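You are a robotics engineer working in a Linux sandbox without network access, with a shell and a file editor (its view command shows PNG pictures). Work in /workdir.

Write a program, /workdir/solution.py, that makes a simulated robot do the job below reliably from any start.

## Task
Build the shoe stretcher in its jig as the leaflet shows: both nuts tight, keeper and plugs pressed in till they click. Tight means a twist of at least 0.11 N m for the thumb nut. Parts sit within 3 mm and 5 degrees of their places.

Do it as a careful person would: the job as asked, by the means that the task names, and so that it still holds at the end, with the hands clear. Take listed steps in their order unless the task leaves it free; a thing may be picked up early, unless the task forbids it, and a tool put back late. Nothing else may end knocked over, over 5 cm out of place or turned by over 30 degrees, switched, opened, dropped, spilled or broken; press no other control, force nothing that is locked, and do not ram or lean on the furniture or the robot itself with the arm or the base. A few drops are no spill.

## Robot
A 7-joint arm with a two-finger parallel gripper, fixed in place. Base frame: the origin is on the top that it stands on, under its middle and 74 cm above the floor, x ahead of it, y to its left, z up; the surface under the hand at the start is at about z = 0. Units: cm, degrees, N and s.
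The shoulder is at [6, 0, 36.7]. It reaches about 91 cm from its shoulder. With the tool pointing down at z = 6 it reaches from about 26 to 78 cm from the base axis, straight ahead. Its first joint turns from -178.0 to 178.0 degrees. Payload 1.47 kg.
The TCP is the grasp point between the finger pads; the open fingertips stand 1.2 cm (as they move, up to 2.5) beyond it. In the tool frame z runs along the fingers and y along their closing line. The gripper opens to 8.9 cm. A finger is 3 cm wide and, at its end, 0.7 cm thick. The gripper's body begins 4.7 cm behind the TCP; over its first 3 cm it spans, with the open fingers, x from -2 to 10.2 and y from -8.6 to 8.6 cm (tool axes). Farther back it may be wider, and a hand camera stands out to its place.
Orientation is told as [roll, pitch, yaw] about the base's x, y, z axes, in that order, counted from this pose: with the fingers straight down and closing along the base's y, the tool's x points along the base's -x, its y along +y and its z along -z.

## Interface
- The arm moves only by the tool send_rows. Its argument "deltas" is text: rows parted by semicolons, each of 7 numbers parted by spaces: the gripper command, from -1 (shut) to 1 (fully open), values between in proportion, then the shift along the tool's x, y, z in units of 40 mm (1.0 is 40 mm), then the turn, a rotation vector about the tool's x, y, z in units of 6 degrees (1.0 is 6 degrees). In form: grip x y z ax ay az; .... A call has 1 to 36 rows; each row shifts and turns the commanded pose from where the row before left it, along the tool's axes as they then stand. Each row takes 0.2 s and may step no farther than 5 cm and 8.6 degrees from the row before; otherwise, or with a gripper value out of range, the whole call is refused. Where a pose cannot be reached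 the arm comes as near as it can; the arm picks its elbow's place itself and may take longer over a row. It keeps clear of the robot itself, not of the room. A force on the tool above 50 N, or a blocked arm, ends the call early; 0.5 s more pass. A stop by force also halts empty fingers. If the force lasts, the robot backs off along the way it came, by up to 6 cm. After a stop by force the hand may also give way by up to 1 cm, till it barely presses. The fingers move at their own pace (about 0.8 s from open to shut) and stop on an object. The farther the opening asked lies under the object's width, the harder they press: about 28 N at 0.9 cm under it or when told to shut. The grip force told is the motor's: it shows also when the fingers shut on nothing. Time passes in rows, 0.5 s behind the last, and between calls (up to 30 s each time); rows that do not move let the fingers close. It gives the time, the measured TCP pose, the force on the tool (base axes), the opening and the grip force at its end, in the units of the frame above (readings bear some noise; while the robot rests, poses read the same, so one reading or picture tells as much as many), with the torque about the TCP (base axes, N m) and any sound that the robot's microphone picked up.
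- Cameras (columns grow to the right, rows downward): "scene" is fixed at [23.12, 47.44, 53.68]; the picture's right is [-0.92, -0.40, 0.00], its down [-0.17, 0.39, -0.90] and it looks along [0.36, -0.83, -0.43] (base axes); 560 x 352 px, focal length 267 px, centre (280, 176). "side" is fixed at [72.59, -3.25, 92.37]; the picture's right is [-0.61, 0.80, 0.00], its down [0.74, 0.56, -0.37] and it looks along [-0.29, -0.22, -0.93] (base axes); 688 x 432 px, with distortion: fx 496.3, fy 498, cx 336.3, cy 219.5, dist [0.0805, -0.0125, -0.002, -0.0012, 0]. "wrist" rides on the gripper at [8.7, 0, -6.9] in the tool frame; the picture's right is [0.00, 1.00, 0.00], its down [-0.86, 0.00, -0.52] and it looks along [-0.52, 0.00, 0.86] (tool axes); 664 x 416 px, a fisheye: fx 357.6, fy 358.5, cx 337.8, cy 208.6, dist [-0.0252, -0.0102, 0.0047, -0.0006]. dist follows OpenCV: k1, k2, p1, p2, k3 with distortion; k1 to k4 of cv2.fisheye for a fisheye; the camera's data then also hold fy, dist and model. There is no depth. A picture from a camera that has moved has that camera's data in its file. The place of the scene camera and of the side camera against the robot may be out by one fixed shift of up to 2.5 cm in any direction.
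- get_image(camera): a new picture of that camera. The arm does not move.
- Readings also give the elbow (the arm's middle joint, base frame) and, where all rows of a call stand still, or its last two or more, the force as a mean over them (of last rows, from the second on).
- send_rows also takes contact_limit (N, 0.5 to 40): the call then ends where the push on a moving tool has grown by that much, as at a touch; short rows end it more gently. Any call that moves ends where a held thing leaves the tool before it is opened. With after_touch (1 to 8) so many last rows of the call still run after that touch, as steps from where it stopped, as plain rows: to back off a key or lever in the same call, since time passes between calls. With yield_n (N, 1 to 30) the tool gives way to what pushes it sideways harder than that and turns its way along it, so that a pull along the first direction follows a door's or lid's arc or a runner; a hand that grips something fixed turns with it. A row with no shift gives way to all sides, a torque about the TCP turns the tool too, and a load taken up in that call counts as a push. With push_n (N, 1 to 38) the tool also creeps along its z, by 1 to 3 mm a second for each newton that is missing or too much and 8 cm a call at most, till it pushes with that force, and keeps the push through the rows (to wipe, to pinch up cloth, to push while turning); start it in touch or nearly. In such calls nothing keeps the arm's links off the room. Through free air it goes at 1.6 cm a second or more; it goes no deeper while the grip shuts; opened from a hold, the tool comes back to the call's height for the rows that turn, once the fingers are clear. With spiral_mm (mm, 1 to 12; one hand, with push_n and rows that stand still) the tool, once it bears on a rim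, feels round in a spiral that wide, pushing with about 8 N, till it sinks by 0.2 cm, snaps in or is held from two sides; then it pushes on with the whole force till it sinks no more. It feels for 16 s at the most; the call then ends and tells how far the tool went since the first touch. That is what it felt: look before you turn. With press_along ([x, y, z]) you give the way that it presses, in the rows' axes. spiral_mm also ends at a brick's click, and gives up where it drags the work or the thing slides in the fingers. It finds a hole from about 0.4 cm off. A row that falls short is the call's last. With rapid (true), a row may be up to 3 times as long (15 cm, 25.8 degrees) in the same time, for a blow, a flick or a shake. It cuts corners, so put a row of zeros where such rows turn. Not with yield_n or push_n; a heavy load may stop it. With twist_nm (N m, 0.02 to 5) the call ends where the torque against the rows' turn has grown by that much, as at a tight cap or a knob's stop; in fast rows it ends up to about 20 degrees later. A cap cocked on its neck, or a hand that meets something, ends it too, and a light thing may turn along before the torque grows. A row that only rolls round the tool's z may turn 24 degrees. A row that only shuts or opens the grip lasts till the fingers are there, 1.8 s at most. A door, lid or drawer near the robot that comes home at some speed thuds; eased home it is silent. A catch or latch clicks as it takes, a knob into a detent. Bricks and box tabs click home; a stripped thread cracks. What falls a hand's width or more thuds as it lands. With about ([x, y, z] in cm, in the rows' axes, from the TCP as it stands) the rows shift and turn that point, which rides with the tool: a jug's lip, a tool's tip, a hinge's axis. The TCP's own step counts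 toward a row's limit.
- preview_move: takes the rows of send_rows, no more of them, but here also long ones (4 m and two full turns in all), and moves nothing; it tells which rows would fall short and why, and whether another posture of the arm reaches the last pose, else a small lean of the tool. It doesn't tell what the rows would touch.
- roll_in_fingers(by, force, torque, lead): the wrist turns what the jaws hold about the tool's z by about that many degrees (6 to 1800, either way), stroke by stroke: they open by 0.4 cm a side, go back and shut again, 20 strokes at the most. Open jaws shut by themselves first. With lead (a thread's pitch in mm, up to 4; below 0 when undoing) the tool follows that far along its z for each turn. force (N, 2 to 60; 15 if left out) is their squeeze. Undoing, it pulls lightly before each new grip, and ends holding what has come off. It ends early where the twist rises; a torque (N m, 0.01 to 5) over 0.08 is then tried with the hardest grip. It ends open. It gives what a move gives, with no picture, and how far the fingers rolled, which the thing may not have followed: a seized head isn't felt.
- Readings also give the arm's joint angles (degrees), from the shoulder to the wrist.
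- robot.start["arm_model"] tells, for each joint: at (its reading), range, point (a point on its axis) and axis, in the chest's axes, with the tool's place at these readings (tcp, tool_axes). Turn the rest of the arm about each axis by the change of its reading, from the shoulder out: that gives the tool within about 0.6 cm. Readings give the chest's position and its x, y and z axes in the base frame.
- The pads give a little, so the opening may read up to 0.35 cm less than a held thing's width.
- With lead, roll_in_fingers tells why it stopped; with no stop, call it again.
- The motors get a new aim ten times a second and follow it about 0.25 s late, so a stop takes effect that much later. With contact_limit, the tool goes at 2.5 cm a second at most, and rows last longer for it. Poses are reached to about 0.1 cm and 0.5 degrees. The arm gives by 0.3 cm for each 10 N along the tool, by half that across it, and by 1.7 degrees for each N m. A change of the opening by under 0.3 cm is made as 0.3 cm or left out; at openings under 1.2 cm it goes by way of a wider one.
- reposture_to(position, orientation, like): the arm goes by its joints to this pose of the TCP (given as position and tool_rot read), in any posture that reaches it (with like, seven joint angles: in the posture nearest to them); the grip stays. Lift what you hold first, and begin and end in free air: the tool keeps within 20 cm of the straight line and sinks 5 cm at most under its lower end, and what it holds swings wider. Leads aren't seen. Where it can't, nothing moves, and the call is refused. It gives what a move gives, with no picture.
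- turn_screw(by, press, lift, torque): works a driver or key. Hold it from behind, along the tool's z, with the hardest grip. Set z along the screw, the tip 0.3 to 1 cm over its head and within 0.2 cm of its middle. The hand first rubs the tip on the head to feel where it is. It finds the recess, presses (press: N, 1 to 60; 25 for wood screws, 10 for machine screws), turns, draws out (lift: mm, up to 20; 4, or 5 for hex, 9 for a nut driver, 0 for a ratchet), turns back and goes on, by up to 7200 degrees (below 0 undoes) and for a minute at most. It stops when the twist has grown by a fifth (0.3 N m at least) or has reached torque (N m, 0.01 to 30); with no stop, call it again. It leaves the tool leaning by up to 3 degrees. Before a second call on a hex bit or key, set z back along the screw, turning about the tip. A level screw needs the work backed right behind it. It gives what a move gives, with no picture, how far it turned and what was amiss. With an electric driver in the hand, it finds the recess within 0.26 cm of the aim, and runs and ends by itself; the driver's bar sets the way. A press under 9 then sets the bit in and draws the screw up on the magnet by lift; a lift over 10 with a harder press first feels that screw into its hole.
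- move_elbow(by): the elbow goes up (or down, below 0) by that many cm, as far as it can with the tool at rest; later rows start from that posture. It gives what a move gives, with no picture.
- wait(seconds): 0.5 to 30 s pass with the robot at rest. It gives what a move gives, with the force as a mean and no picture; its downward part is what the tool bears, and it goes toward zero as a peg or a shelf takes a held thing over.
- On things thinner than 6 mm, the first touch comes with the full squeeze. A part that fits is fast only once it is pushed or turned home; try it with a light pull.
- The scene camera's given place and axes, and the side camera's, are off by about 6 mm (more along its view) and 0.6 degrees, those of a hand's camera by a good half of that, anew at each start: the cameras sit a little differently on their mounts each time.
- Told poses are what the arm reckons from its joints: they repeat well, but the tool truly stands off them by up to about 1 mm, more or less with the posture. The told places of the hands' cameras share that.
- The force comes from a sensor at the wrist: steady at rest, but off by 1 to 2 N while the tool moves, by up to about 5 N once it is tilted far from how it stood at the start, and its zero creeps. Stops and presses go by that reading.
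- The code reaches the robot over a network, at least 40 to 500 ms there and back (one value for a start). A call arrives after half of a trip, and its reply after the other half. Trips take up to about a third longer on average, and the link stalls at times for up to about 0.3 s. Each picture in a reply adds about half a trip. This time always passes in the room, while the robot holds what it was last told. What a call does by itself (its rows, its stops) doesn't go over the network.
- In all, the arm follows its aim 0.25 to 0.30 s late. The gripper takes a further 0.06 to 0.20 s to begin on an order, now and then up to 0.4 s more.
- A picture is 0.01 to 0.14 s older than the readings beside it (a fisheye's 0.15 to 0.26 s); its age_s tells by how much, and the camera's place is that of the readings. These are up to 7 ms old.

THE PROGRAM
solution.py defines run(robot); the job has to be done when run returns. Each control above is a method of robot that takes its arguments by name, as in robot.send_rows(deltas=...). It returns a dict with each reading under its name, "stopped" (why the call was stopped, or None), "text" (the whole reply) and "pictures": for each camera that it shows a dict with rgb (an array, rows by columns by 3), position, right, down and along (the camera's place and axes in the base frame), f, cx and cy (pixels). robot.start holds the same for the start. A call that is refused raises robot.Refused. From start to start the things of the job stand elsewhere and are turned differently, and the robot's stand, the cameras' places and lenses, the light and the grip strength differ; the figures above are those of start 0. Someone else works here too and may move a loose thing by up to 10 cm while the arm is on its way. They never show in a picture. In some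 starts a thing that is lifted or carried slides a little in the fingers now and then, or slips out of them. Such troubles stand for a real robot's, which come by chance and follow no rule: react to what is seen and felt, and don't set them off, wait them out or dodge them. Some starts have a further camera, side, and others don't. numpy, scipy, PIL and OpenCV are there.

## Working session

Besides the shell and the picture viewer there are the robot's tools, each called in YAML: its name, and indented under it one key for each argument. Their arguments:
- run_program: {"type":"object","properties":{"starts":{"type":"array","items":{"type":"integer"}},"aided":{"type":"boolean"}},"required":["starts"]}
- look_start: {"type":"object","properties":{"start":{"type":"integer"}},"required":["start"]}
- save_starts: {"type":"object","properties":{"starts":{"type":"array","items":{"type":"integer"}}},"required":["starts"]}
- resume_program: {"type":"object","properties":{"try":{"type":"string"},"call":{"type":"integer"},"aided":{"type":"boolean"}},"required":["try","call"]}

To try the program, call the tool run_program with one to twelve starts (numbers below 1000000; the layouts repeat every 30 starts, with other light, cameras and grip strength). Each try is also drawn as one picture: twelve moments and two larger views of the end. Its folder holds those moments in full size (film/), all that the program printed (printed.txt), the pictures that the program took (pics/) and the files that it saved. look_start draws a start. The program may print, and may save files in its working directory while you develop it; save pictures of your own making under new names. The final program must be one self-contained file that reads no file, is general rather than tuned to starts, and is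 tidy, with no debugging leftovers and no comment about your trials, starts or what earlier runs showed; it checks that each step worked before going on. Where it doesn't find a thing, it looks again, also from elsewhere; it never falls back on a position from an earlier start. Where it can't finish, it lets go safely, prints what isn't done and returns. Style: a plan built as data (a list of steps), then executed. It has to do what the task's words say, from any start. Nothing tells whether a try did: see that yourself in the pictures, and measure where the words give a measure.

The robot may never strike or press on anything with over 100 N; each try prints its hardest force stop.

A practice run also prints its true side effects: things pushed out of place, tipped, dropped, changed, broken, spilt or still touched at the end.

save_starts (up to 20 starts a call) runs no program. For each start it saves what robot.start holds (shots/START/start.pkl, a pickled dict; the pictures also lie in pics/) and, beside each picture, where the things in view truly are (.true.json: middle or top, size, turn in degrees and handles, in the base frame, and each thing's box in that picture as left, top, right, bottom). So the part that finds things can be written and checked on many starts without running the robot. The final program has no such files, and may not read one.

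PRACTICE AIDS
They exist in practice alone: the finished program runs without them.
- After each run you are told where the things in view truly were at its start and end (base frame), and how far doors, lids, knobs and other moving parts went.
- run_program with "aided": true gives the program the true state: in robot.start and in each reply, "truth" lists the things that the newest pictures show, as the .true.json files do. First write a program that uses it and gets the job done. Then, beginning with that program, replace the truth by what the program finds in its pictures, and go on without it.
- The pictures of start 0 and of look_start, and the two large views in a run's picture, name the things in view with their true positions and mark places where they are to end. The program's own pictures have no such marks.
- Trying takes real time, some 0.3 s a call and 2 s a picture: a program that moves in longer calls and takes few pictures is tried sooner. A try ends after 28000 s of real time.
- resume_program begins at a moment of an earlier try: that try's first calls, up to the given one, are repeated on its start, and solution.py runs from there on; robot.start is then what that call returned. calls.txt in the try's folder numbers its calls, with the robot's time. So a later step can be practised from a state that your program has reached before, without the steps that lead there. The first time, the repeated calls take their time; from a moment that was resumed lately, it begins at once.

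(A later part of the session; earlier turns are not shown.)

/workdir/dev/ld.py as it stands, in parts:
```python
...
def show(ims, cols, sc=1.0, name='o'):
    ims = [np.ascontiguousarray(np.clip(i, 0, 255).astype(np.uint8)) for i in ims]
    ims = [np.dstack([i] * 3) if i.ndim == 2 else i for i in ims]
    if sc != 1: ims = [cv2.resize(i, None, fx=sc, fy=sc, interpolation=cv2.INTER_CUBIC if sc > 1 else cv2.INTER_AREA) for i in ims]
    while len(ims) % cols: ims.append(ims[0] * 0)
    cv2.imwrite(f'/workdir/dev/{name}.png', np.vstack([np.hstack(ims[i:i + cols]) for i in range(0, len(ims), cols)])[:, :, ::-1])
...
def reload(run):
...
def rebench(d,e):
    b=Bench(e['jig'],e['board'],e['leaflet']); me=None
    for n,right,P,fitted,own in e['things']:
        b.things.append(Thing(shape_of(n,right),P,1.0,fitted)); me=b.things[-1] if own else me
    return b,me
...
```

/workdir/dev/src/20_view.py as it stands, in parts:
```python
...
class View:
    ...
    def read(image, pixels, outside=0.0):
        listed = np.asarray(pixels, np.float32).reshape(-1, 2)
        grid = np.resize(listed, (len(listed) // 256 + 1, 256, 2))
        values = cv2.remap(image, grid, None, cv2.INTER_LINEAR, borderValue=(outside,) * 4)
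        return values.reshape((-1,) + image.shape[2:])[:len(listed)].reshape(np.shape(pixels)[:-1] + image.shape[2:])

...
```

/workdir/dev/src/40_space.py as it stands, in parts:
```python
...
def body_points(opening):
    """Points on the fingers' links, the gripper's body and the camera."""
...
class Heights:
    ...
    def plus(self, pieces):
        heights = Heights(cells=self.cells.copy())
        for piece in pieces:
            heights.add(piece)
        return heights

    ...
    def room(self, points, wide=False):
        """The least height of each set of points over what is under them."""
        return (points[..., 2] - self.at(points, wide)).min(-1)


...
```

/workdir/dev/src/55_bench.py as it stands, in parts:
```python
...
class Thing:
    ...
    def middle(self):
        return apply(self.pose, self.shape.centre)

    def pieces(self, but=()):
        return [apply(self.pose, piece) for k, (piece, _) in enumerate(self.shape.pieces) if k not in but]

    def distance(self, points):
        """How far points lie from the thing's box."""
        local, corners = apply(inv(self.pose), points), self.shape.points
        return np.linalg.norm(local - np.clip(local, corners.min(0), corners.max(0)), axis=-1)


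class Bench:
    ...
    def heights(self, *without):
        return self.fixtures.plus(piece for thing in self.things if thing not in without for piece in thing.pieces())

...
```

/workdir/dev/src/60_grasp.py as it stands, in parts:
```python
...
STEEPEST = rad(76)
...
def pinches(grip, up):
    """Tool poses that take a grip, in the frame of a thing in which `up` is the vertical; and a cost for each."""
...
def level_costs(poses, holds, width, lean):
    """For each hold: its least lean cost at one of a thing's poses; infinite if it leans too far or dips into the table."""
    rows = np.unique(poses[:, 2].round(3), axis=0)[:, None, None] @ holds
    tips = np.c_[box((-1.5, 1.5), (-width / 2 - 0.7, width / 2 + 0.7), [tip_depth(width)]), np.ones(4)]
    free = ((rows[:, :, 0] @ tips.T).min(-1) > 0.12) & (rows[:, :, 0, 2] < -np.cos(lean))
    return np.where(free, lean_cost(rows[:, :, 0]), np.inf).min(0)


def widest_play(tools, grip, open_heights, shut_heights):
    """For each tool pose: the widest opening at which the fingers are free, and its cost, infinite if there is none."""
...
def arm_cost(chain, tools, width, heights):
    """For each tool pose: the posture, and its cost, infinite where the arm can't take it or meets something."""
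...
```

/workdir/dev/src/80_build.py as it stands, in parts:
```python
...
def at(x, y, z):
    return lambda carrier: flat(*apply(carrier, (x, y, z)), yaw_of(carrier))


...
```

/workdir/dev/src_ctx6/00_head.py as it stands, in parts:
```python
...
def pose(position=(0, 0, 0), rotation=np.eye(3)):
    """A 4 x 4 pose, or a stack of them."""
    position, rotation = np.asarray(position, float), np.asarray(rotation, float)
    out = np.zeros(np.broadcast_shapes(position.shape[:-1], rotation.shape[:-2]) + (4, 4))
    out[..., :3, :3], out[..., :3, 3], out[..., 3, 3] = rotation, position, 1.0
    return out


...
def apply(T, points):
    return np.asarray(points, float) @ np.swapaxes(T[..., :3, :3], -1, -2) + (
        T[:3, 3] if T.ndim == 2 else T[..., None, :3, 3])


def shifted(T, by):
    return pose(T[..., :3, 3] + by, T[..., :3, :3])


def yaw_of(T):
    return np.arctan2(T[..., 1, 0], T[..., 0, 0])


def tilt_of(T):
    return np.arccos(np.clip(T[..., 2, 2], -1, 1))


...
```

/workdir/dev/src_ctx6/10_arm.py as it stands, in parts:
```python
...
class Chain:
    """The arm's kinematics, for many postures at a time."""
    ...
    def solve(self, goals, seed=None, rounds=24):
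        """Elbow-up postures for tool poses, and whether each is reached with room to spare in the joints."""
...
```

```bash
cd /workdir/dev; cat debug.py; echo ------; cat t_route.py; echo ------; cat t_way.py; echo -----; cat ld.py; echo ----; cat t_cand.py; cat sm lg iv
```

```text
# ================================================================ DEV ONLY
import pickle, time, traceback, functools, os
np.set_printoptions(precision=2, suppress=True, linewidth=200)
LOG = open('log.txt', 'w'); DATA = dict(views=[], events=[]); STATE = dict(b=None, calls=0, depth=0, t0=time.process_time())
def log(*a): print('  ' * STATE['depth'] + ' '.join(str(x) for x in a), file=LOG, flush=True)
def show_pose(T):
    b = STATE['b'].scout.bench
    P = T if b is None else inv(b.jig) @ T
    return '%s y%.1f t%.1f' % (P[:3, 3], np.degrees(yaw_of(P)), np.degrees(tilt_of(P)))
def brief(x):
    if isinstance(x, np.ndarray): return show_pose(x) if x.shape == (4, 4) else str(x) if x.size < 8 else 'arr%s' % (x.shape,)
    if isinstance(x, Thing): return '<%s %s s%.2f>' % (x.shape.name, show_pose(x.pose), x.score)
    if isinstance(x, (Shape, Step)): return x.name
    if isinstance(x, View): return 'v%d' % x.index
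    if isinstance(x, Grasp): return '<grasp c%.2f w%.1f open %.1f/%.1f lean %.0f/%.0f q%s>' % (x.cost, x.grip.width, x.opening, x.release, 180 - np.degrees(tilt_of(x.pick)), 180 - np.degrees(tilt_of(x.put)), np.degrees(x.q_pick).round())
    if isinstance(x, (list, tuple)): return '(' + ', '.join(brief(v) for v in x) + ')'
    if isinstance(x, (float, np.floating)): return '%.2f' % x
    if isinstance(x, (str, int, bool, type(None), np.bool_)): return str(x)
    return ''
def traced(owner, name, dump=False):
    f = owner[name] if isinstance(owner, dict) else getattr(owner, name)
    @functools.wraps(f)
    def g(*a, **k):
        name == 'choose_grasp' or log('>', name, *[brief(x) if not isinstance(x, (Grasp, np.ndarray)) else '' for x in a], '[call %d, t %.0f]' % (STATE['calls'], STATE['b'].hand.reply['clock']))
        if dump:
            b = STATE['b'].bench
            DATA['events'].append(dict(name=name, view=len(DATA['views']), things=[(t.shape.name, t.shape is TOES[-1], t.pose.copy(), t.fitted, t in a) for t in b.things], jig=b.jig, board=b.board, leaflet=b.leaflet))
        STATE['depth'] += 1
        try: r = f(*a, **k)
        except Trouble as e: log('TROUBLE', e); raise
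        finally: STATE['depth'] -= 1
        if name in ('inspect', 'choose_grasp', 'screw', 'press'): log('<', name, brief(r), *[brief(x) + truth_of(x) for x in a if isinstance(x, Thing) and name == 'inspect'])
        return r
    owner.__setitem__(name, g) if isinstance(owner, dict) else setattr(owner, name, g)
def truth_of(t):
    if not STATE.get('truth'): return ''
    c = apply(t.pose, (t.shape.points.min(0) + t.shape.points.max(0)) / 2)
    u = min(STATE['truth'], key=lambda u: np.linalg.norm(c - u['centre']))
    return ' TRUE %s d%s dyaw %.1f tilt %s' % (u['name'], c - u['centre'], np.degrees(wrap(yaw_of(t.pose) - rad(u['yaw']))), u['tilt'])
_look = Hand.look
def look(self):
    v = _look(self); v.index = len(DATA['views']); d = STATE['last']; STATE['truth'] = d.get('truth')
    p = dict(d['pictures']['wrist']); p['rgb'] = cv2.imencode('.png', np.uint8(p['rgb']))[1]
    DATA['views'].append(dict(tag='', pic=p, hand=v.hand, opening=v.opening, truth=d.get('truth'), joints=self.joints))
    log('view', v.index, 'q', np.degrees(self.joints).round())
    return v
Hand.look = look
_fit = fit
def fit(shape, T, views, *a, **k):
    r = _fit(shape, T, views, *a, **k)
    import sys
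    if sys._getframe(1).f_code.co_name not in ('find_small', 'find_by_holes', 'find_spindle', 'fit_spindle', 'levelled', '<listcomp>'):
        log('fit', shape.name, brief(views), 'moved', apply(r[0], shape.centre) - apply(T, shape.centre), np.degrees(turn_of(r[0][:3, :3] @ T[:3, :3].T)), 'agreed %.2f' % r[1], '->', show_pose(r[0]), truth_of(Thing(shape, r[0])).replace(' TRUE ', 'T ') if sys._getframe(1).f_code.co_name != '<genexpr>' else '')
        DATA['events'].append(dict(name='fit', shape=shape.name, right=shape.name == 'toe half' and shape.centre[1] > 0, views=[v.index for v in views], before=T, after=r[0], by=sys._getframe(1).f_code.co_name))
    return r
class Spy:
    def __init__(self, robot): self.r = robot; self.start = robot.start; self.Refused = robot.Refused
    def __getattr__(self, name):
        def call(**k):
            STATE['calls'] += 1; d = STATE['last'] = getattr(self.r, name)(**k)
            opts = {a: b for a, b in k.items() if a not in ('deltas', 'press_along')}
            extra = [key for key in d if key not in ('position', 'tool_rot', 'ft_force', 'wrist_torque', 'width', 'finger_force', 'joint angles', 'elbow', 'clock', 'stopped', 'text', 'pictures', 'truth', 'chest position', 'chest axes', 'mean force', 'stops so far') and 'joints allow' not in key and 'stopped in' not in key]
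            if name != 'get_image' and (opts or d.get('stopped') or extra):
                log('#%d' % STATE['calls'], name, opts if name != 'reposture_to' else '', 'p%s q%s F%s M%s w%.2f' % (d['position'], np.int32(d['joint angles']), d['ft_force'], d['wrist_torque'], d['width']), (d['stopped'] or '').replace("the force on the tool changed by as much as was asked; the commanded pose now lies on the row's line, as far along as the tool got", 'TOUCH').replace('; the commanded pose is now the measured one', ''), {x: d[x] for x in extra} or '',
                    *[l for l in d['text'].splitlines() if l.split(':')[0] not in d and l.strip() and l != d['stopped'] and 'joints allow' not in l])
            return d
        return call
for n in ('take', 'nudge', 'put_aside', 'recover', 'set_down'): traced(Handler, n)
for n in ('insert', 'press', 'screw', 'check', 'do'): traced(Builder, n)
def after(owner, name, tell):
    f = getattr(owner, name)
    def g(self, *a, **k):
        r = f(self, *a, **k); tell(self, r, *a); return r
    setattr(owner, name, g)
after(Hand, 'touch', lambda h, r, goal, *a: log('touch', r, h.pose[:3, 3] - goal[:3, 3]))
after(Hand, 'feel_round', lambda h, r: log('spiral', h.pose[:3, 3] - STATE['b'].grasp.put[:3, 3]))
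after(Hand, 'bear_down', lambda h, r, most, floor: log('pushed %.0f N clicked %s over floor %.2f' % (r[0], h.clicked, r[1][2] - floor) if most > 20 else 'leaned %.0f N %s' % (r[0], r[1] - STATE['b'].put[:3, 3])))
after(Handler, 'look_in_hand', lambda b, r: log('in hand', truth_of(Thing(b.thing.shape, b.hand.pose @ b.held))))
_tap = Builder.tap_in
def tap_in(self, step, put): self.put = put; return _tap(self, step, put)
Builder.tap_in = tap_in
traced(Scout, 'inspect', True); traced(Scout, 'survey'); traced(globals(), 'choose_grasp')
_fit_jig = fit_jig
def fit_jig(views, jig, *a):
    r = _fit_jig(views, jig, *a); log('jig moved', r[:2, 3] - jig[:2, 3], np.degrees(wrap(yaw_of(r) - yaw_of(jig))).round(2)); return r
_init = Builder.__init__
def init(self, robot): _init(self, robot); STATE['b'] = self
Builder.__init__ = init
for n in ('notice_big', 'notice_small'):
    def wrapn(f, n=n):
        def g(self, *a, **k):
            before = list(self.things); f(self, *a, **k)
            for t in before:
                if t not in self.things: log(n, '-', brief(t))
            for t in self.things:
                if t not in before: log(n, '+', brief(t), truth_of(t) if len(a[0]) < 3 else '')
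        return g
    setattr(Bench, n, wrapn(getattr(Bench, n)))
_run = globals().get('main', run)
def run(robot):
    try: _run(Spy(robot))
    except Exception: traceback.print_exc(file=LOG); print('CRASH', traceback.format_exc().splitlines()[-1])
    b = STATE['b']; DATA.update(mount=b.hand.lens.mount, gains=b.hand.lens.gains, arm={k: robot.start[k] for k in ('arm_model', 'chest position')})
    if b.bench: DATA.update(jig=b.bench.jig, board=b.bench.board, leaflet=b.bench.leaflet)
    pickle.dump(DATA, open('data.pkl', 'wb')); log('end calls %d views %d clock %.0f cpu %.0f' % (STATE['calls'], len(DATA['views']), b.hand.reply['clock'], time.process_time() - STATE['t0']))
------
# t_route.py RUN,view,step : why is there no route from the pick to the put
exec(open('/workdir/dev/ld.py').read())
def mock(d,b):
    B=Builder.__new__(Builder); h=B.hand=Hand.__new__(Hand); h.chain=Chain(d['arm']); h.bumps=[]; h.load=np.zeros((0,3)); h.opening=8.89; h.gripped=0
    B.scout=Scout(h); B.scout.bench=b; B.fitted={}; B.troubled=[]; return B,h
def holding(B,th,g):
    h=B.hand; h.aim=h.pose=shifted(g.pick,2*Z); h.joints=g.q_pick; h.opening=h.gripped=g.grip.width; h.load=apply(inv(g.pick)@th.pose,th.shape.points)
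def explain(h,goal,q,H):
    qn=h.chain.solve(h.aim[None],h.joints)[0][0]; s=h.exits(h.aim,qn,H); e=h.exits(goal,q,H)
    print('q',np.degrees(qn).round(),'->',np.degrees(q).round(),'from',h.aim[:3,3],'to',goal[:3,3])
    print('starts',[(w[-1][:3,3]-h.aim[:3,3]).round().tolist() for w,_ in s]); print('ends',[(w[-1][:3,3]-goal[:3,3]).round().tolist() for w,_ in e])
    t=time.time(); r=h.route(goal,q,H); print('route',r and len(r),'%.1fs'%(time.time()-t))
    t=time.time(); r=h.detour(goal,q,H); print('detour',r and len(r),'%.1fs'%(time.time()-t))
    if r: print(np.array([np.r_[T[:3,3],180-np.degrees(tilt_of(T))] for T in r[::5]]).round(1).tolist())
if __name__=='__main__':
  for a in sys.argv[1:]:
    run,k,st=a.split(','); vs,d=reload(run); e=[e for e in d['events'] if e['name']=='inspect' and e['view']==int(k)][0]
    b,me=rebench(d,e); B,h=mock(d,b)
    if st!='aside': g=B.grasp_for(PLAN[int(st)],me); lift=PLAN[int(st)].entry+1.6
    else:
        B.take=lambda th,gr:setattr(B,'g',gr); B.set_down=lambda *a:None; B.put_aside(me,lambda goal:B.grasp_for(PLAN[0],Thing(me.shape,goal),me)); g=B.g; lift=1.8
    holding(B,me,g); explain(h,shifted(g.put,Z*lift),g.q_put,b.heights(me))
------
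# t_way.py RUN,view ... : the surroundings of an inspected thing
exec(open('/workdir/dev/ld.py').read())
def case(a):
    run,k=a.split(','); k=int(k); vs,d=reload(run); e=[e for e in d['events'] if e['name']=='inspect' and e['view']==k][0]
    b,me=rebench(d,e); views=vs[k:k+2]; s=Scout.__new__(Scout); s.bench=b; s.pictures=lambda *a:views; s.dismissed=[]; s.inspect(me)
    return b,me,views,Chain(d['arm']),d
if __name__=='__main__':
  ims=[]
  for a in sys.argv[1:]:
    b,me,views,chain,d=case(a); J=b.jig; c=apply(inv(J),me.middle)
    print(a,me.shape.name,c,'r',np.linalg.norm((me.middle-chain.shoulder)[:2]),'board',apply(inv(J),b.board[:3,3]),'leaflet',apply(inv(J),b.leaflet[:3,3]),np.degrees(yaw_of(inv(J)@b.leaflet)),[(t.shape.name,apply(inv(J),t.middle).round(1)) for t in b.things if t is not me and t.distance(me.middle)<4])
    g=np.stack(np.meshgrid(np.linspace(-8,8,300),np.linspace(8,-8,300),[0.]),-1)[:,:,0]+c
    h=b.heights().at(apply(J,g)); ims.append(cv2.applyColorMap(np.uint8(np.clip(np.sqrt(h/10),0,1)*255),cv2.COLORMAP_JET)[:,:,::-1])
    for v in views: ims.append(draw(*fullcrop(v,me.middle+box((-4,4),(-4,4),(-1,1)),(300,300),2),v,me.shape,me.pose))
  show(ims,6,0.85)
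-----
import pickle, glob, sys, time, os
for f in sorted(glob.glob('/workdir/dev/src/*.py')): exec(compile(open(f).read(), f, 'exec'))
np.set_printoptions(precision=3, suppress=True, linewidth=200)
def load(run):
    d = pickle.load(open(f'/workdir/runs/{run}/data.pkl', 'rb')); m = Lens(); vs = []
    for r in d['views']:
        v = View(r['pic'], r['hand'], r['opening'], m); v.tag = r['tag']; v.raw = r; vs.append(v)
    return vs, d
def show(ims, cols, sc=1.0, name='o'):
    ims = [np.ascontiguousarray(np.clip(i, 0, 255).astype(np.uint8)) for i in ims]
    ims = [np.dstack([i] * 3) if i.ndim == 2 else i for i in ims]
    if sc != 1: ims = [cv2.resize(i, None, fx=sc, fy=sc, interpolation=cv2.INTER_CUBIC if sc > 1 else cv2.INTER_AREA) for i in ims]
    while len(ims) % cols: ims.append(ims[0] * 0)
    cv2.imwrite(f'/workdir/dev/{name}.png', np.vstack([np.hstack(ims[i:i + cols]) for i in range(0, len(ims), cols)])[:, :, ::-1])
def crop(v, P, half=40, sc=4):
    u = v.project(np.array(P, float)); g = np.stack(np.meshgrid(*[(np.arange(2 * half * sc) + .5) / sc - half] * 2), -1) + u
    return cv2.remap(v.rgb, np.float32(g), None, cv2.INTER_CUBIC), lambda px: (px - u + half) * sc - .5
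def truths(d):
    T = {}
    for r in d['views']:
        for t in r['truth'] or []: T[(t['name'], tuple(t['centre']))] = t
    return list(T.values())
def cal(run, tags=None):
    vs, d = load(run); d['J'] = calibrate([v for v in vs if v.tag in tags] if tags else vs, d['jig'], vs[0].lens); return vs, d
def dots(im, px, col=(255, 0, 0), r=1):
    for p in np.atleast_2d(px): cv2.circle(im, tuple(int(round(c * 16)) for c in p), r * 16, col, -1, cv2.LINE_AA, 4)
def tpose(t): return flat(*t['centre'][:2], t['foot_top_z'][0], rad(t['yaw']))
def ortho(v, T, xr, yr, sc=50, plane='z', at=0.0):
    a = np.arange(xr[0], xr[1], 1 / sc); b = np.arange(yr[1], yr[0], -1 / sc); A, B = np.meshgrid(a, b); C = A * 0 + at
    P = np.stack(dict(z=[A, B, C], y=[A, C, B], x=[C, A, B])[plane], -1)
    im = cv2.remap(v.rgb, np.float32(v.project(P @ T[:3, :3].T + T[:3, 3])), None, cv2.INTER_CUBIC)
    im = np.ascontiguousarray(np.clip(im * 1.15, 0, 255).astype(np.uint8))
    for x in range(math.ceil(xr[0]), math.ceil(xr[1])):
        for y in range(math.ceil(yr[0]), math.ceil(yr[1])):
            cv2.drawMarker(im, (int((x - xr[0]) * sc), int((yr[1] - y) * sc)), (0, 255, 255) if x and y else (255, 0, 255), cv2.MARKER_CROSS, 5)
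    return im
def fullcrop(v, pts, size=(640, 400), pad=12):
    u = v.project(pts); c = (u.min(0) + u.max(0)) / 2; sc = min(np.array(size) / (u.max(0) - u.min(0) + 2 * pad))
    g = (np.stack(np.meshgrid(np.arange(size[0]), np.arange(size[1])), -1) - np.array(size) / 2) / sc + c
    im = np.ascontiguousarray(np.clip(cv2.remap(v.rgb, np.float32(g), None, cv2.INTER_CUBIC) * 1.15, 0, 255).astype(np.uint8))
    return im, lambda px: (px - c) * sc + np.array(size) / 2
def aimed(v, T):
    return min(T, key=lambda t: np.linalg.norm(v.project(np.array(t['centre'])) - v.centre) + 1e4 * (t['name'] not in v.tag))
RUNS = sorted(r.split('/')[-2] for r in glob.glob('/workdir/runs/00[789]_*/data.pkl') if '008_start8' not in r)
def floor_of(J,B):
    f=Heights(); f.add(apply(J,prism(JIG_OUTLINE,0,JIG_TOP)))
    for p in POCKETS: f.add(apply(J,prism(p,0,0)),POCKET_FLOOR,True)
    for p,_ in BOARD.pieces: f.add(apply(B,p))
    for h in BOARD.holes: f.add(apply(B,h+ring(.45,0,8)),1.0,True)
    return f
def err(T,t,c=(0,0,0)): return np.r_[apply(T,c)[:2]-t['centre'][:2],apply(T,c)[2]-t['centre'][2],np.degrees(wrap(yaw_of(T)-rad(t['yaw']))),np.degrees(tilt_of(T))-t['tilt']].round(2)
def scene(r):
    vs,d=cal(r); J=d['J']; T=truths(d); sv=[v for v in vs if v.tag in('survey','over','jig')]
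    B=find_fixture(BOARD,J,sv,np.arange(2,12,.7),np.arange(12.5,18,.5)); L=find_fixture(LEAFLET,J,sv,np.arange(-10,6,1.),np.arange(21,29,.5))
    f=floor_of(J,B); S,q=find_spindle(sv,lambda p:np.hypot(*apply(inv(J),p)[:,:2].T)<32)
    return vs,d,J,T,sv,B,L,f,S
def draw(im, to, v, sh, P, col=(255,0,255)):
    for p,c in sh.pieces:
        cv2.polylines(im,[np.int32(16*cv2.convexHull(np.float32(to(v.project(apply(P,p))))))],True,col,1,cv2.LINE_AA,4)
    return im
def tile(v,sh,P,half=1.9,size=120,layer=None,c=None):
    c=apply(P,sh.centre) if c is None else c; h=max(half,sh.size*1.15)*v.scale(c); u=v.project(c); sc=size/2/h
    g=np.float32((np.stack(np.meshgrid(*[np.arange(size)]*2),-1)-size/2)/sc+u); to=lambda px:(px-u)*sc+size/2
    im=np.ascontiguousarray(np.clip(cv2.remap(v.rgb,g,None,cv2.INTER_CUBIC)*1.3,0,255).astype(np.uint8))
    m=np.dstack([cv2.remap(np.float32(v.layer(layer or sh.colour or 'wood')),g,None,cv2.INTER_LINEAR)*200]*3).astype(np.uint8)
    return [im,draw(np.ascontiguousarray(m),to,v,sh,P)]
SHAPES={s.name:s for s in (HEEL,SPINDLE,LINK,KEEPER,NUT,PLUG,SPACER,KNURLED_NUT,SLEEVE,BOARD,LEAFLET)}
def shape_of(n,right): return TOES[-1 if right else 1] if n=='toe half' else SHAPES[n]
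def reload(run):
    run=glob.glob(f'/workdir/runs/*{run}')[0] if not os.path.exists(f'/workdir/runs/{run}') else f'/workdir/runs/{run}'
    d=pickle.load(open(run+'/data.pkl','rb')); m=Lens(d['mount'],d['gains']); vs=[]
    if 'leaflet' in d: m.greys=Bench(d['jig'],d['board'],d['leaflet']).greys()
    class Lazy:
        def __len__(s): return len(d['views'])
        def __getitem__(s,k):
            if isinstance(k,slice): return [s[i] for i in range(*k.indices(len(s)))]
            r=d['views'][k]; p=dict(r['pic']); p['rgb']=cv2.imdecode(p['rgb'],1); v=View(p,r['hand'],r['opening'],m); v.raw=r; return v
    return Lazy(),d
def rebench(d,e):
    b=Bench(e['jig'],e['board'],e['leaflet']); me=None
    for n,right,P,fitted,own in e['things']:
        b.things.append(Thing(shape_of(n,right),P,1.0,fitted)); me=b.things[-1] if own else me
    return b,me
def overlay(v,sh,P,size=(480,320),whole=False):
    pts=apply(P,sh.points); u=v.project(pts); keep=(u>-50).all(1)&(u<v.size+50).all(1)
    im,to=fullcrop(v,pts[keep] if keep.any() else pts,size,25)
    draw(im,to,v,sh,P)
    for h in sh.holes: cv2.polylines(im,[np.int32(16*to(v.project(apply(P,h+ring(.33,0,16)))))],True,(0,255,255),1,cv2.LINE_AA,4)
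    return im
def scatter(sets,xr,yr,size=(600,480),gx=10,gy=20):
    im=np.full((size[1],size[0],3),255.)
    for (x,y),col in sets:
        H=np.histogram2d(y,x,bins=(size[1]//3,size[0]//3),range=(yr,xr))[0][::-1]; a=cv2.resize(np.clip(np.log1p(H)/np.log1p(H.max())*1.3,0,1),size,interpolation=cv2.INTER_NEAREST)[...,None]
        im=im*(1-a*(1-np.array(col)/255))
    im=np.ascontiguousarray(np.uint8(im))
    for x in np.arange(math.ceil(xr[0]/gx)*gx,xr[1],gx): X_=int((x-xr[0])/(xr[1]-xr[0])*size[0]); cv2.line(im,(X_,0),(X_,size[1]),(190,190,190)); cv2.putText(im,'%g'%round(x,2),(X_,size[1]-4),0,.35,(0,0,0))
    for y in np.arange(math.ceil(yr[0]/gy)*gy,yr[1],gy): Y_=size[1]-int((y-yr[0])/(yr[1]-yr[0])*size[1]); cv2.line(im,(0,Y_),(size[0],Y_),(190,190,190)); cv2.putText(im,'%g'%round(y,2),(2,Y_),0,.35,(0,0,0))
    return im
----
exec(open('/workdir/dev/ld.py').read())
import inspect as I
src=open('/workdir/dev/src/45_find.py').read(); src=src[src.index('def find_small'):src.index('def silhouette')]
src=src.replace("0.45) else []","0.45) else []; CANDS.append((gain,shape,T,agreed,gains[k],sharp.gain(shape,T),contours(shape,T,views,scene.heights),floats-sinks,rests[k]))")
CANDS=[]; exec(src); ims=[]
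for a in sys.argv[1:]:
    run,k=a.split(','); k=int(k); vs,d=reload(run); e=[e for e in d['events'] if e['name']=='inspect' and e['view']==k][0]
    b,me=rebench(d,e); views=vs[k:k+2]; CANDS.clear(); col=me.shape.colour
    r=find_small(SMALL[col],me.middle,views,b.scene(col),fine=True); print(a)
    for c in sorted(CANDS,key=lambda c:-c[0])[:7]: print('  %.2f %s tilt %.0f at %s agreed %.2f coarse %.2f sharp %.2f cont %.2f unsup %.2f rest %d'%(c[0],c[1].name,np.degrees(tilt_of(c[2])),apply(inv(b.jig)@c[2],c[1].centre).round(2),*c[3:]))
    for v in views: ims+=tile(v,r[0] or me.shape,r[1] if r[0] else me.pose,2.6,160)
    P=Patches(views,col,me.middle,me.shape.size,0.07,b.scene(col))
    ims+=[cv2.resize(np.dstack([c[0]*127+128]*3),(160,160)) for c in P.cuts]+[ims[0]*0]*(2-len(P.cuts))
show(ims,6,1.3)
if len(sys.argv)==2:
    ims=[]
    for c in sorted(CANDS,key=lambda c:-c[0])[:3]:
        for v in views:
            im,to=fullcrop(v,me.middle+box((-1.3,1.3),(-1.3,1.3),(-1,1)),(260,260),2); ims.append(draw(im,to,v,c[1],c[2]))
    ims+=[cv2.resize(np.dstack([c[0]*127+128]*3),(260,260)) for c in P.cuts]
    print([t for t in views[0].raw['truth'] if np.linalg.norm(me.middle-t['centre'])<2], apply(inv(b.jig),[t['centre'] for t in views[0].raw['truth'] if np.linalg.norm(me.middle-t['centre'])<2]))
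    show(ims,4)
#!/usr/bin/env python
# sm RUN... : one line per attempt at a step
import sys, glob, re
for run in sys.argv[1:]:
    for d in sorted(glob.glob('/workdir/runs/*%s' % run) or glob.glob('/workdir/runs/%s*' % run)):
        print('==', d.split('/')[-1]); out = []; last = ''; g = ''; seen = set(); chk = ''; tap = None
        def flush():
            global chk
            if out: print(' '.join(out + [chk])[:420])
            out.clear(); seen.clear(); chk = ''
        for l in open(d + '/log.txt'):
            s = l.strip(); nums = lambda t: [float(x) for x in re.findall(r'-?\d+\.?\d*(?:e-?\d+)?', t)]
            if s.startswith('> do'): flush(); out.append(re.sub(r'> do +(.*) \[call (\d+).*', r'\1#\2:', s).replace(' half', '').replace(' plug', 'P').replace('left ', 'L').replace('right ', 'R'))
            elif s.startswith('< inspect False'): out.append('gone(%s)' % re.search(r'<([a-z ]+) \[', s).group(1).split()[-1])
            elif s.startswith('< choose_grasp <'): g = re.sub(r'.*c([\d.]+) .*lean (\S+) .*', r'c\1 l\2', s)
            elif s.startswith('> put_aside'): out.append('ASIDE(%s t%.0f)' % (re.search(r'<([a-z ]+) \[', s).group(1).split()[-1], float(re.search(r' t([\d.]+) s', s).group(1))))
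            elif s.startswith('> nudge'): out.append('NUDGE')
            elif s.startswith('> insert'): out.append(g.split()[-1])
            elif s.startswith('in hand') and 'TRUE' in s:
                v = nums(s[s.index('d['):])
                if max(map(abs, v[:3])) > 0.17 or 2 < v[4] < 178: out.append('HAND%s t%d' % (v[:3], v[4]))
            elif s.startswith('touch'): out.append('T%.2f' % (nums(s)[-1] - 0.25) if 'True' in s else 'T-')
            elif s.startswith('leaned'): out[-1] += '>%.2f' % nums(s)[-1]; tap = nums(s)[1:3]
            elif s.startswith('spiral'): out.append('SP%s' % nums(s))
            elif s.startswith('pushed'): out.append(('@%s ' % tap if tap else '') + '%dN%s' % (nums(s)[0], '*' if 'True' in s else ' noclick %.2f' % nums(s)[-1]))
            elif s.startswith('> press'): out.append('PRESS')
            elif 'roll_in_fingers' in s: out.append('r%d%s' % (float((re.search(r"rolled': (-?[\d.]+)", s) or [0, 0])[1]), '!' if 'twist' in s else ''))
            elif s.startswith('> check'): last = 'check'
            elif s.startswith('fit') and last == 'check': v = nums(s[s.index('moved'):]); chk = '| chk %s a%.2f' % (v[:3], v[6])
            elif s.startswith('TROUBLE') and s not in seen: seen.add(s); out.append('!!' + s[8:70])
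            elif 'passed its limit' in s: out.append('FORCE' + re.search(r'at (\d+) N', s).group(1) + s.split()[0])
            elif 'SHORT' in s: out.append('short' + s.split()[0])
            elif s.startswith(('end calls', 'Traceback')) or 'Error' in s: flush(); print(s[:200])
            if s.startswith(('> do', '> recover')): last = ''
            if s.startswith(('> do', 'pushed')): tap = None
        flush()
#!/bin/bash
# lg RUN [from-pattern] [lines] [width]
f=$(ls -d /workdir/runs/*$1 | tail -1)/log.txt
sed "s/'stops so far': '[^']*',\? \?//; s/'stops so far': \[[^]]*\],\? \?//; s/'stops so far': [0-9]*,\? \?//; s/ {}$//; s/out of reach, approached as far as the arm can/SHORT/" $f | grep -v '^ *view\|send_rows {} p[^]]*] q[^]]*] F[^]]*] M[^]]*] w[0-9.]* *$' | sed -n "/${2:-> do}/,\$p" | cut -c1-${4:-230} | head -${3:-80}
#!/bin/bash
# iv RUN [pattern]: the inspects with their first view
f=$(ls -d /workdir/runs/*$1 | tail -1)/log.txt
awk '/> inspect/{w=1} /^ *view /{if(w){v=$2;w=0}} /< inspect/{sub(/^ *< inspect /,""); print "v" v, $0}' $f | grep "${2:-.}" | cut -c1-150
```

```bash
cd /workdir/dev; export OMP_NUM_THREADS=1; cat > t_x.py <<'E'
exec(open('/workdir/dev/ld.py').read())
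vs,d=reload('024_start16'); e=[e for e in d['events'] if e['name']=='inspect' and e['view']==11][0]
b,me=rebench(d,e); chain=Chain(d['arm']); print(me.pose[:3,3],np.degrees(yaw_of(me.pose)),chain.shoulder)
print([(t.shape.name,t.middle.round(1),np.degrees(yaw_of(t.pose)).round()) for t in b.things if t.distance(me.middle)<12])
H=b.heights(me); whole=H.plus(me.pieces())
for grip in me.shape.grips:
    holds,costs=pinches(grip,me.pose[2,:3]); lc=level_costs(me.pose[None],holds,grip.width,STEEPEST); ok=np.isfinite(lc); picks=me.pose@holds[ok]
    if not len(picks): print(grip.centre,'none'); continue
    q,r=chain.solve(picks); r6=r&chain.solve(shifted(picks,Z*6.0),q,8)[1]
    o,c=widest_play(picks,grip,whole,H.plus(me.pieces(grip.pieces))); q,a=arm_cost(chain,picks,grip.width,whole)
    print(np.round(grip.centre,1),grip.rough,len(picks),'reach',r.sum(),'+6',r6.sum(),'fingers',np.isfinite(c).sum(),'both',(r6&np.isfinite(c)).sum(),'arm',np.isfinite(a).sum(),'all',np.isfinite(a+c).sum())
show([vs[11].rgb,vs[12].rgb],2,0.8)
E
timeout 300 python t_x.py
```

```text
[35.726 77.657  0.195] 16.232549465753248 [ 6.02  0.01 36.68]
[('toe half', array([28.5, 68.6,  1.5]), np.float64(-5.0)), ('toe half', array([35.1, 77.3,  1.7]), np.float64(16.0)), ('plug', array([43.4, 69.3,  1.3]), np.float64(126.0)), ('plug', array([46.9, 72.1,  1.4]), np.float64(161.0))]
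[2.  0.  1.2] 0.0 562 reach 0 +6 0 fingers 562 both 0 arm 0 all 0
[-2.6 -0.2  1.6] 0.3 688 reach 0 +6 0 fingers 688 both 0 arm 0 all 0
[-6.  -0.4  1.3] 1.5 578 reach 0 +6 0 fingers 578 both 0 arm 0 all 0
[ 5.6 -0.5  3.6] 3.0 10440 reach 38 +6 38 fingers 5234 both 0 arm 8 all 0
[-6.  -0.4  1.4] 8.0 286 reach 0 +6 0 fingers 80 both 0 arm 0 all 0
[-6.  -0.4  1.4] 6.0 498 reach 0 +6 0 fingers 498 both 0 arm 0 all 0
[-6.  -0.4  1.4] 6.0 506 reach 117 +6 117 fingers 476 both 117 arm 0 all 0
[-6.  -0.4  1.4] 8.0 298 reach 120 +6 120 fingers 72 both 22 arm 0 all 0
[2.  0.  1.4] 8.0 188 reach 0 +6 0 fingers 58 both 0 arm 0 all 0
[2.  0.  1.4] 6.0 454 reach 0 +6 0 fingers 454 both 0 arm 0 all 0
[2.  0.  1.4] 6.0 458 reach 0 +6 0 fingers 458 both 0 arm 0 all 0
[2.  0.  1.4] 8.0 214 reach 0 +6 0 fingers 76 both 0 arm 0 all 0
```

View /workdir/dev/o.png

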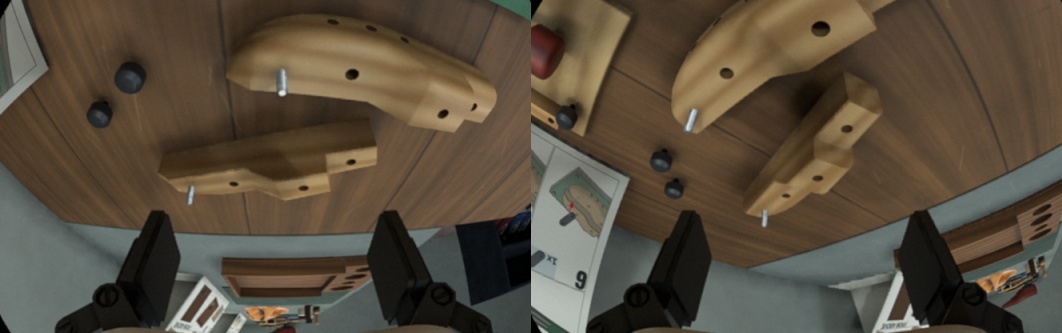

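```bash
cd /workdir/dev; export OMP_NUM_THREADS=1; cat >> t_x.py <<'E'
print('without others')
others=[t for t in b.things if t.shape.grips and t is not me]
H=b.heights(me,*others); whole=H.plus(me.pieces())
for grip in me.shape.grips[3:8]:
    holds,costs=pinches(grip,me.pose[2,:3]); lc=level_costs(me.pose[None],holds,grip.width,STEEPEST); ok=np.isfinite(lc); picks=me.pose@holds[ok]
    q,r=chain.solve(picks); r6=r&chain.solve(shifted(picks,Z*6.0),q,8)[1]
    o,c=widest_play(picks,grip,whole,H.plus(me.pieces(grip.pieces))); q,a=arm_cost(chain,picks,grip.width,whole)
    print(np.round(grip.centre,1),grip.rough,len(picks),'reach',r.sum(),'+6',r6.sum(),'fingers',np.isfinite(c).sum(),'both',(r6&np.isfinite(c)).sum(),'arm',np.isfinite(a).sum(),'all',np.isfinite(a+c).sum())
    k=np.flatnonzero(r6&np.isfinite(c))
    if len(k):
        P=apply(picks[k],body_points(grip.width+1)); room=P[...,2]-whole.at(P,True); j=room.min(1).argmax(); print('  best body room',room.min(1).max(),'at',body_points(grip.width+1)[room[j].argmin()],'lean',180-np.degrees(tilt_of(picks[k][j])),'q',np.degrees(q[k][j]).round(), 'leans',(180-np.degrees(tilt_of(picks[k]))).min())
E
timeout 300 python t_x.py | sed -n '/without/,$p'
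```

```text
without others
[ 5.6 -0.5  3.6] 3.0 10440 reach 38 +6 38 fingers 5234 both 0 arm 12 all 0
[-6.  -0.4  1.4] 8.0 286 reach 0 +6 0 fingers 80 both 0 arm 0 all 0
[-6.  -0.4  1.4] 6.0 498 reach 0 +6 0 fingers 498 both 0 arm 0 all 0
[-6.  -0.4  1.4] 6.0 506 reach 117 +6 117 fingers 476 both 117 arm 77 all 77
  best body room 1.7269590548176357 at [-1.6   -1.442 -1.638] lean 26.648869486581674 q [  76.   86.   -0.   32.  -25.   43. -103.] leans 22.08316276886177
[-6.  -0.4  1.4] 8.0 298 reach 120 +6 120 fingers 72 both 22 arm 89 all 19
  best body room 2.168747867751377 at [ 1.6    0.    -1.638] lean 20.227775524898107 q [  72.   81.    0.   41.   11.   39. -131.] leans 20.227775524898107
```

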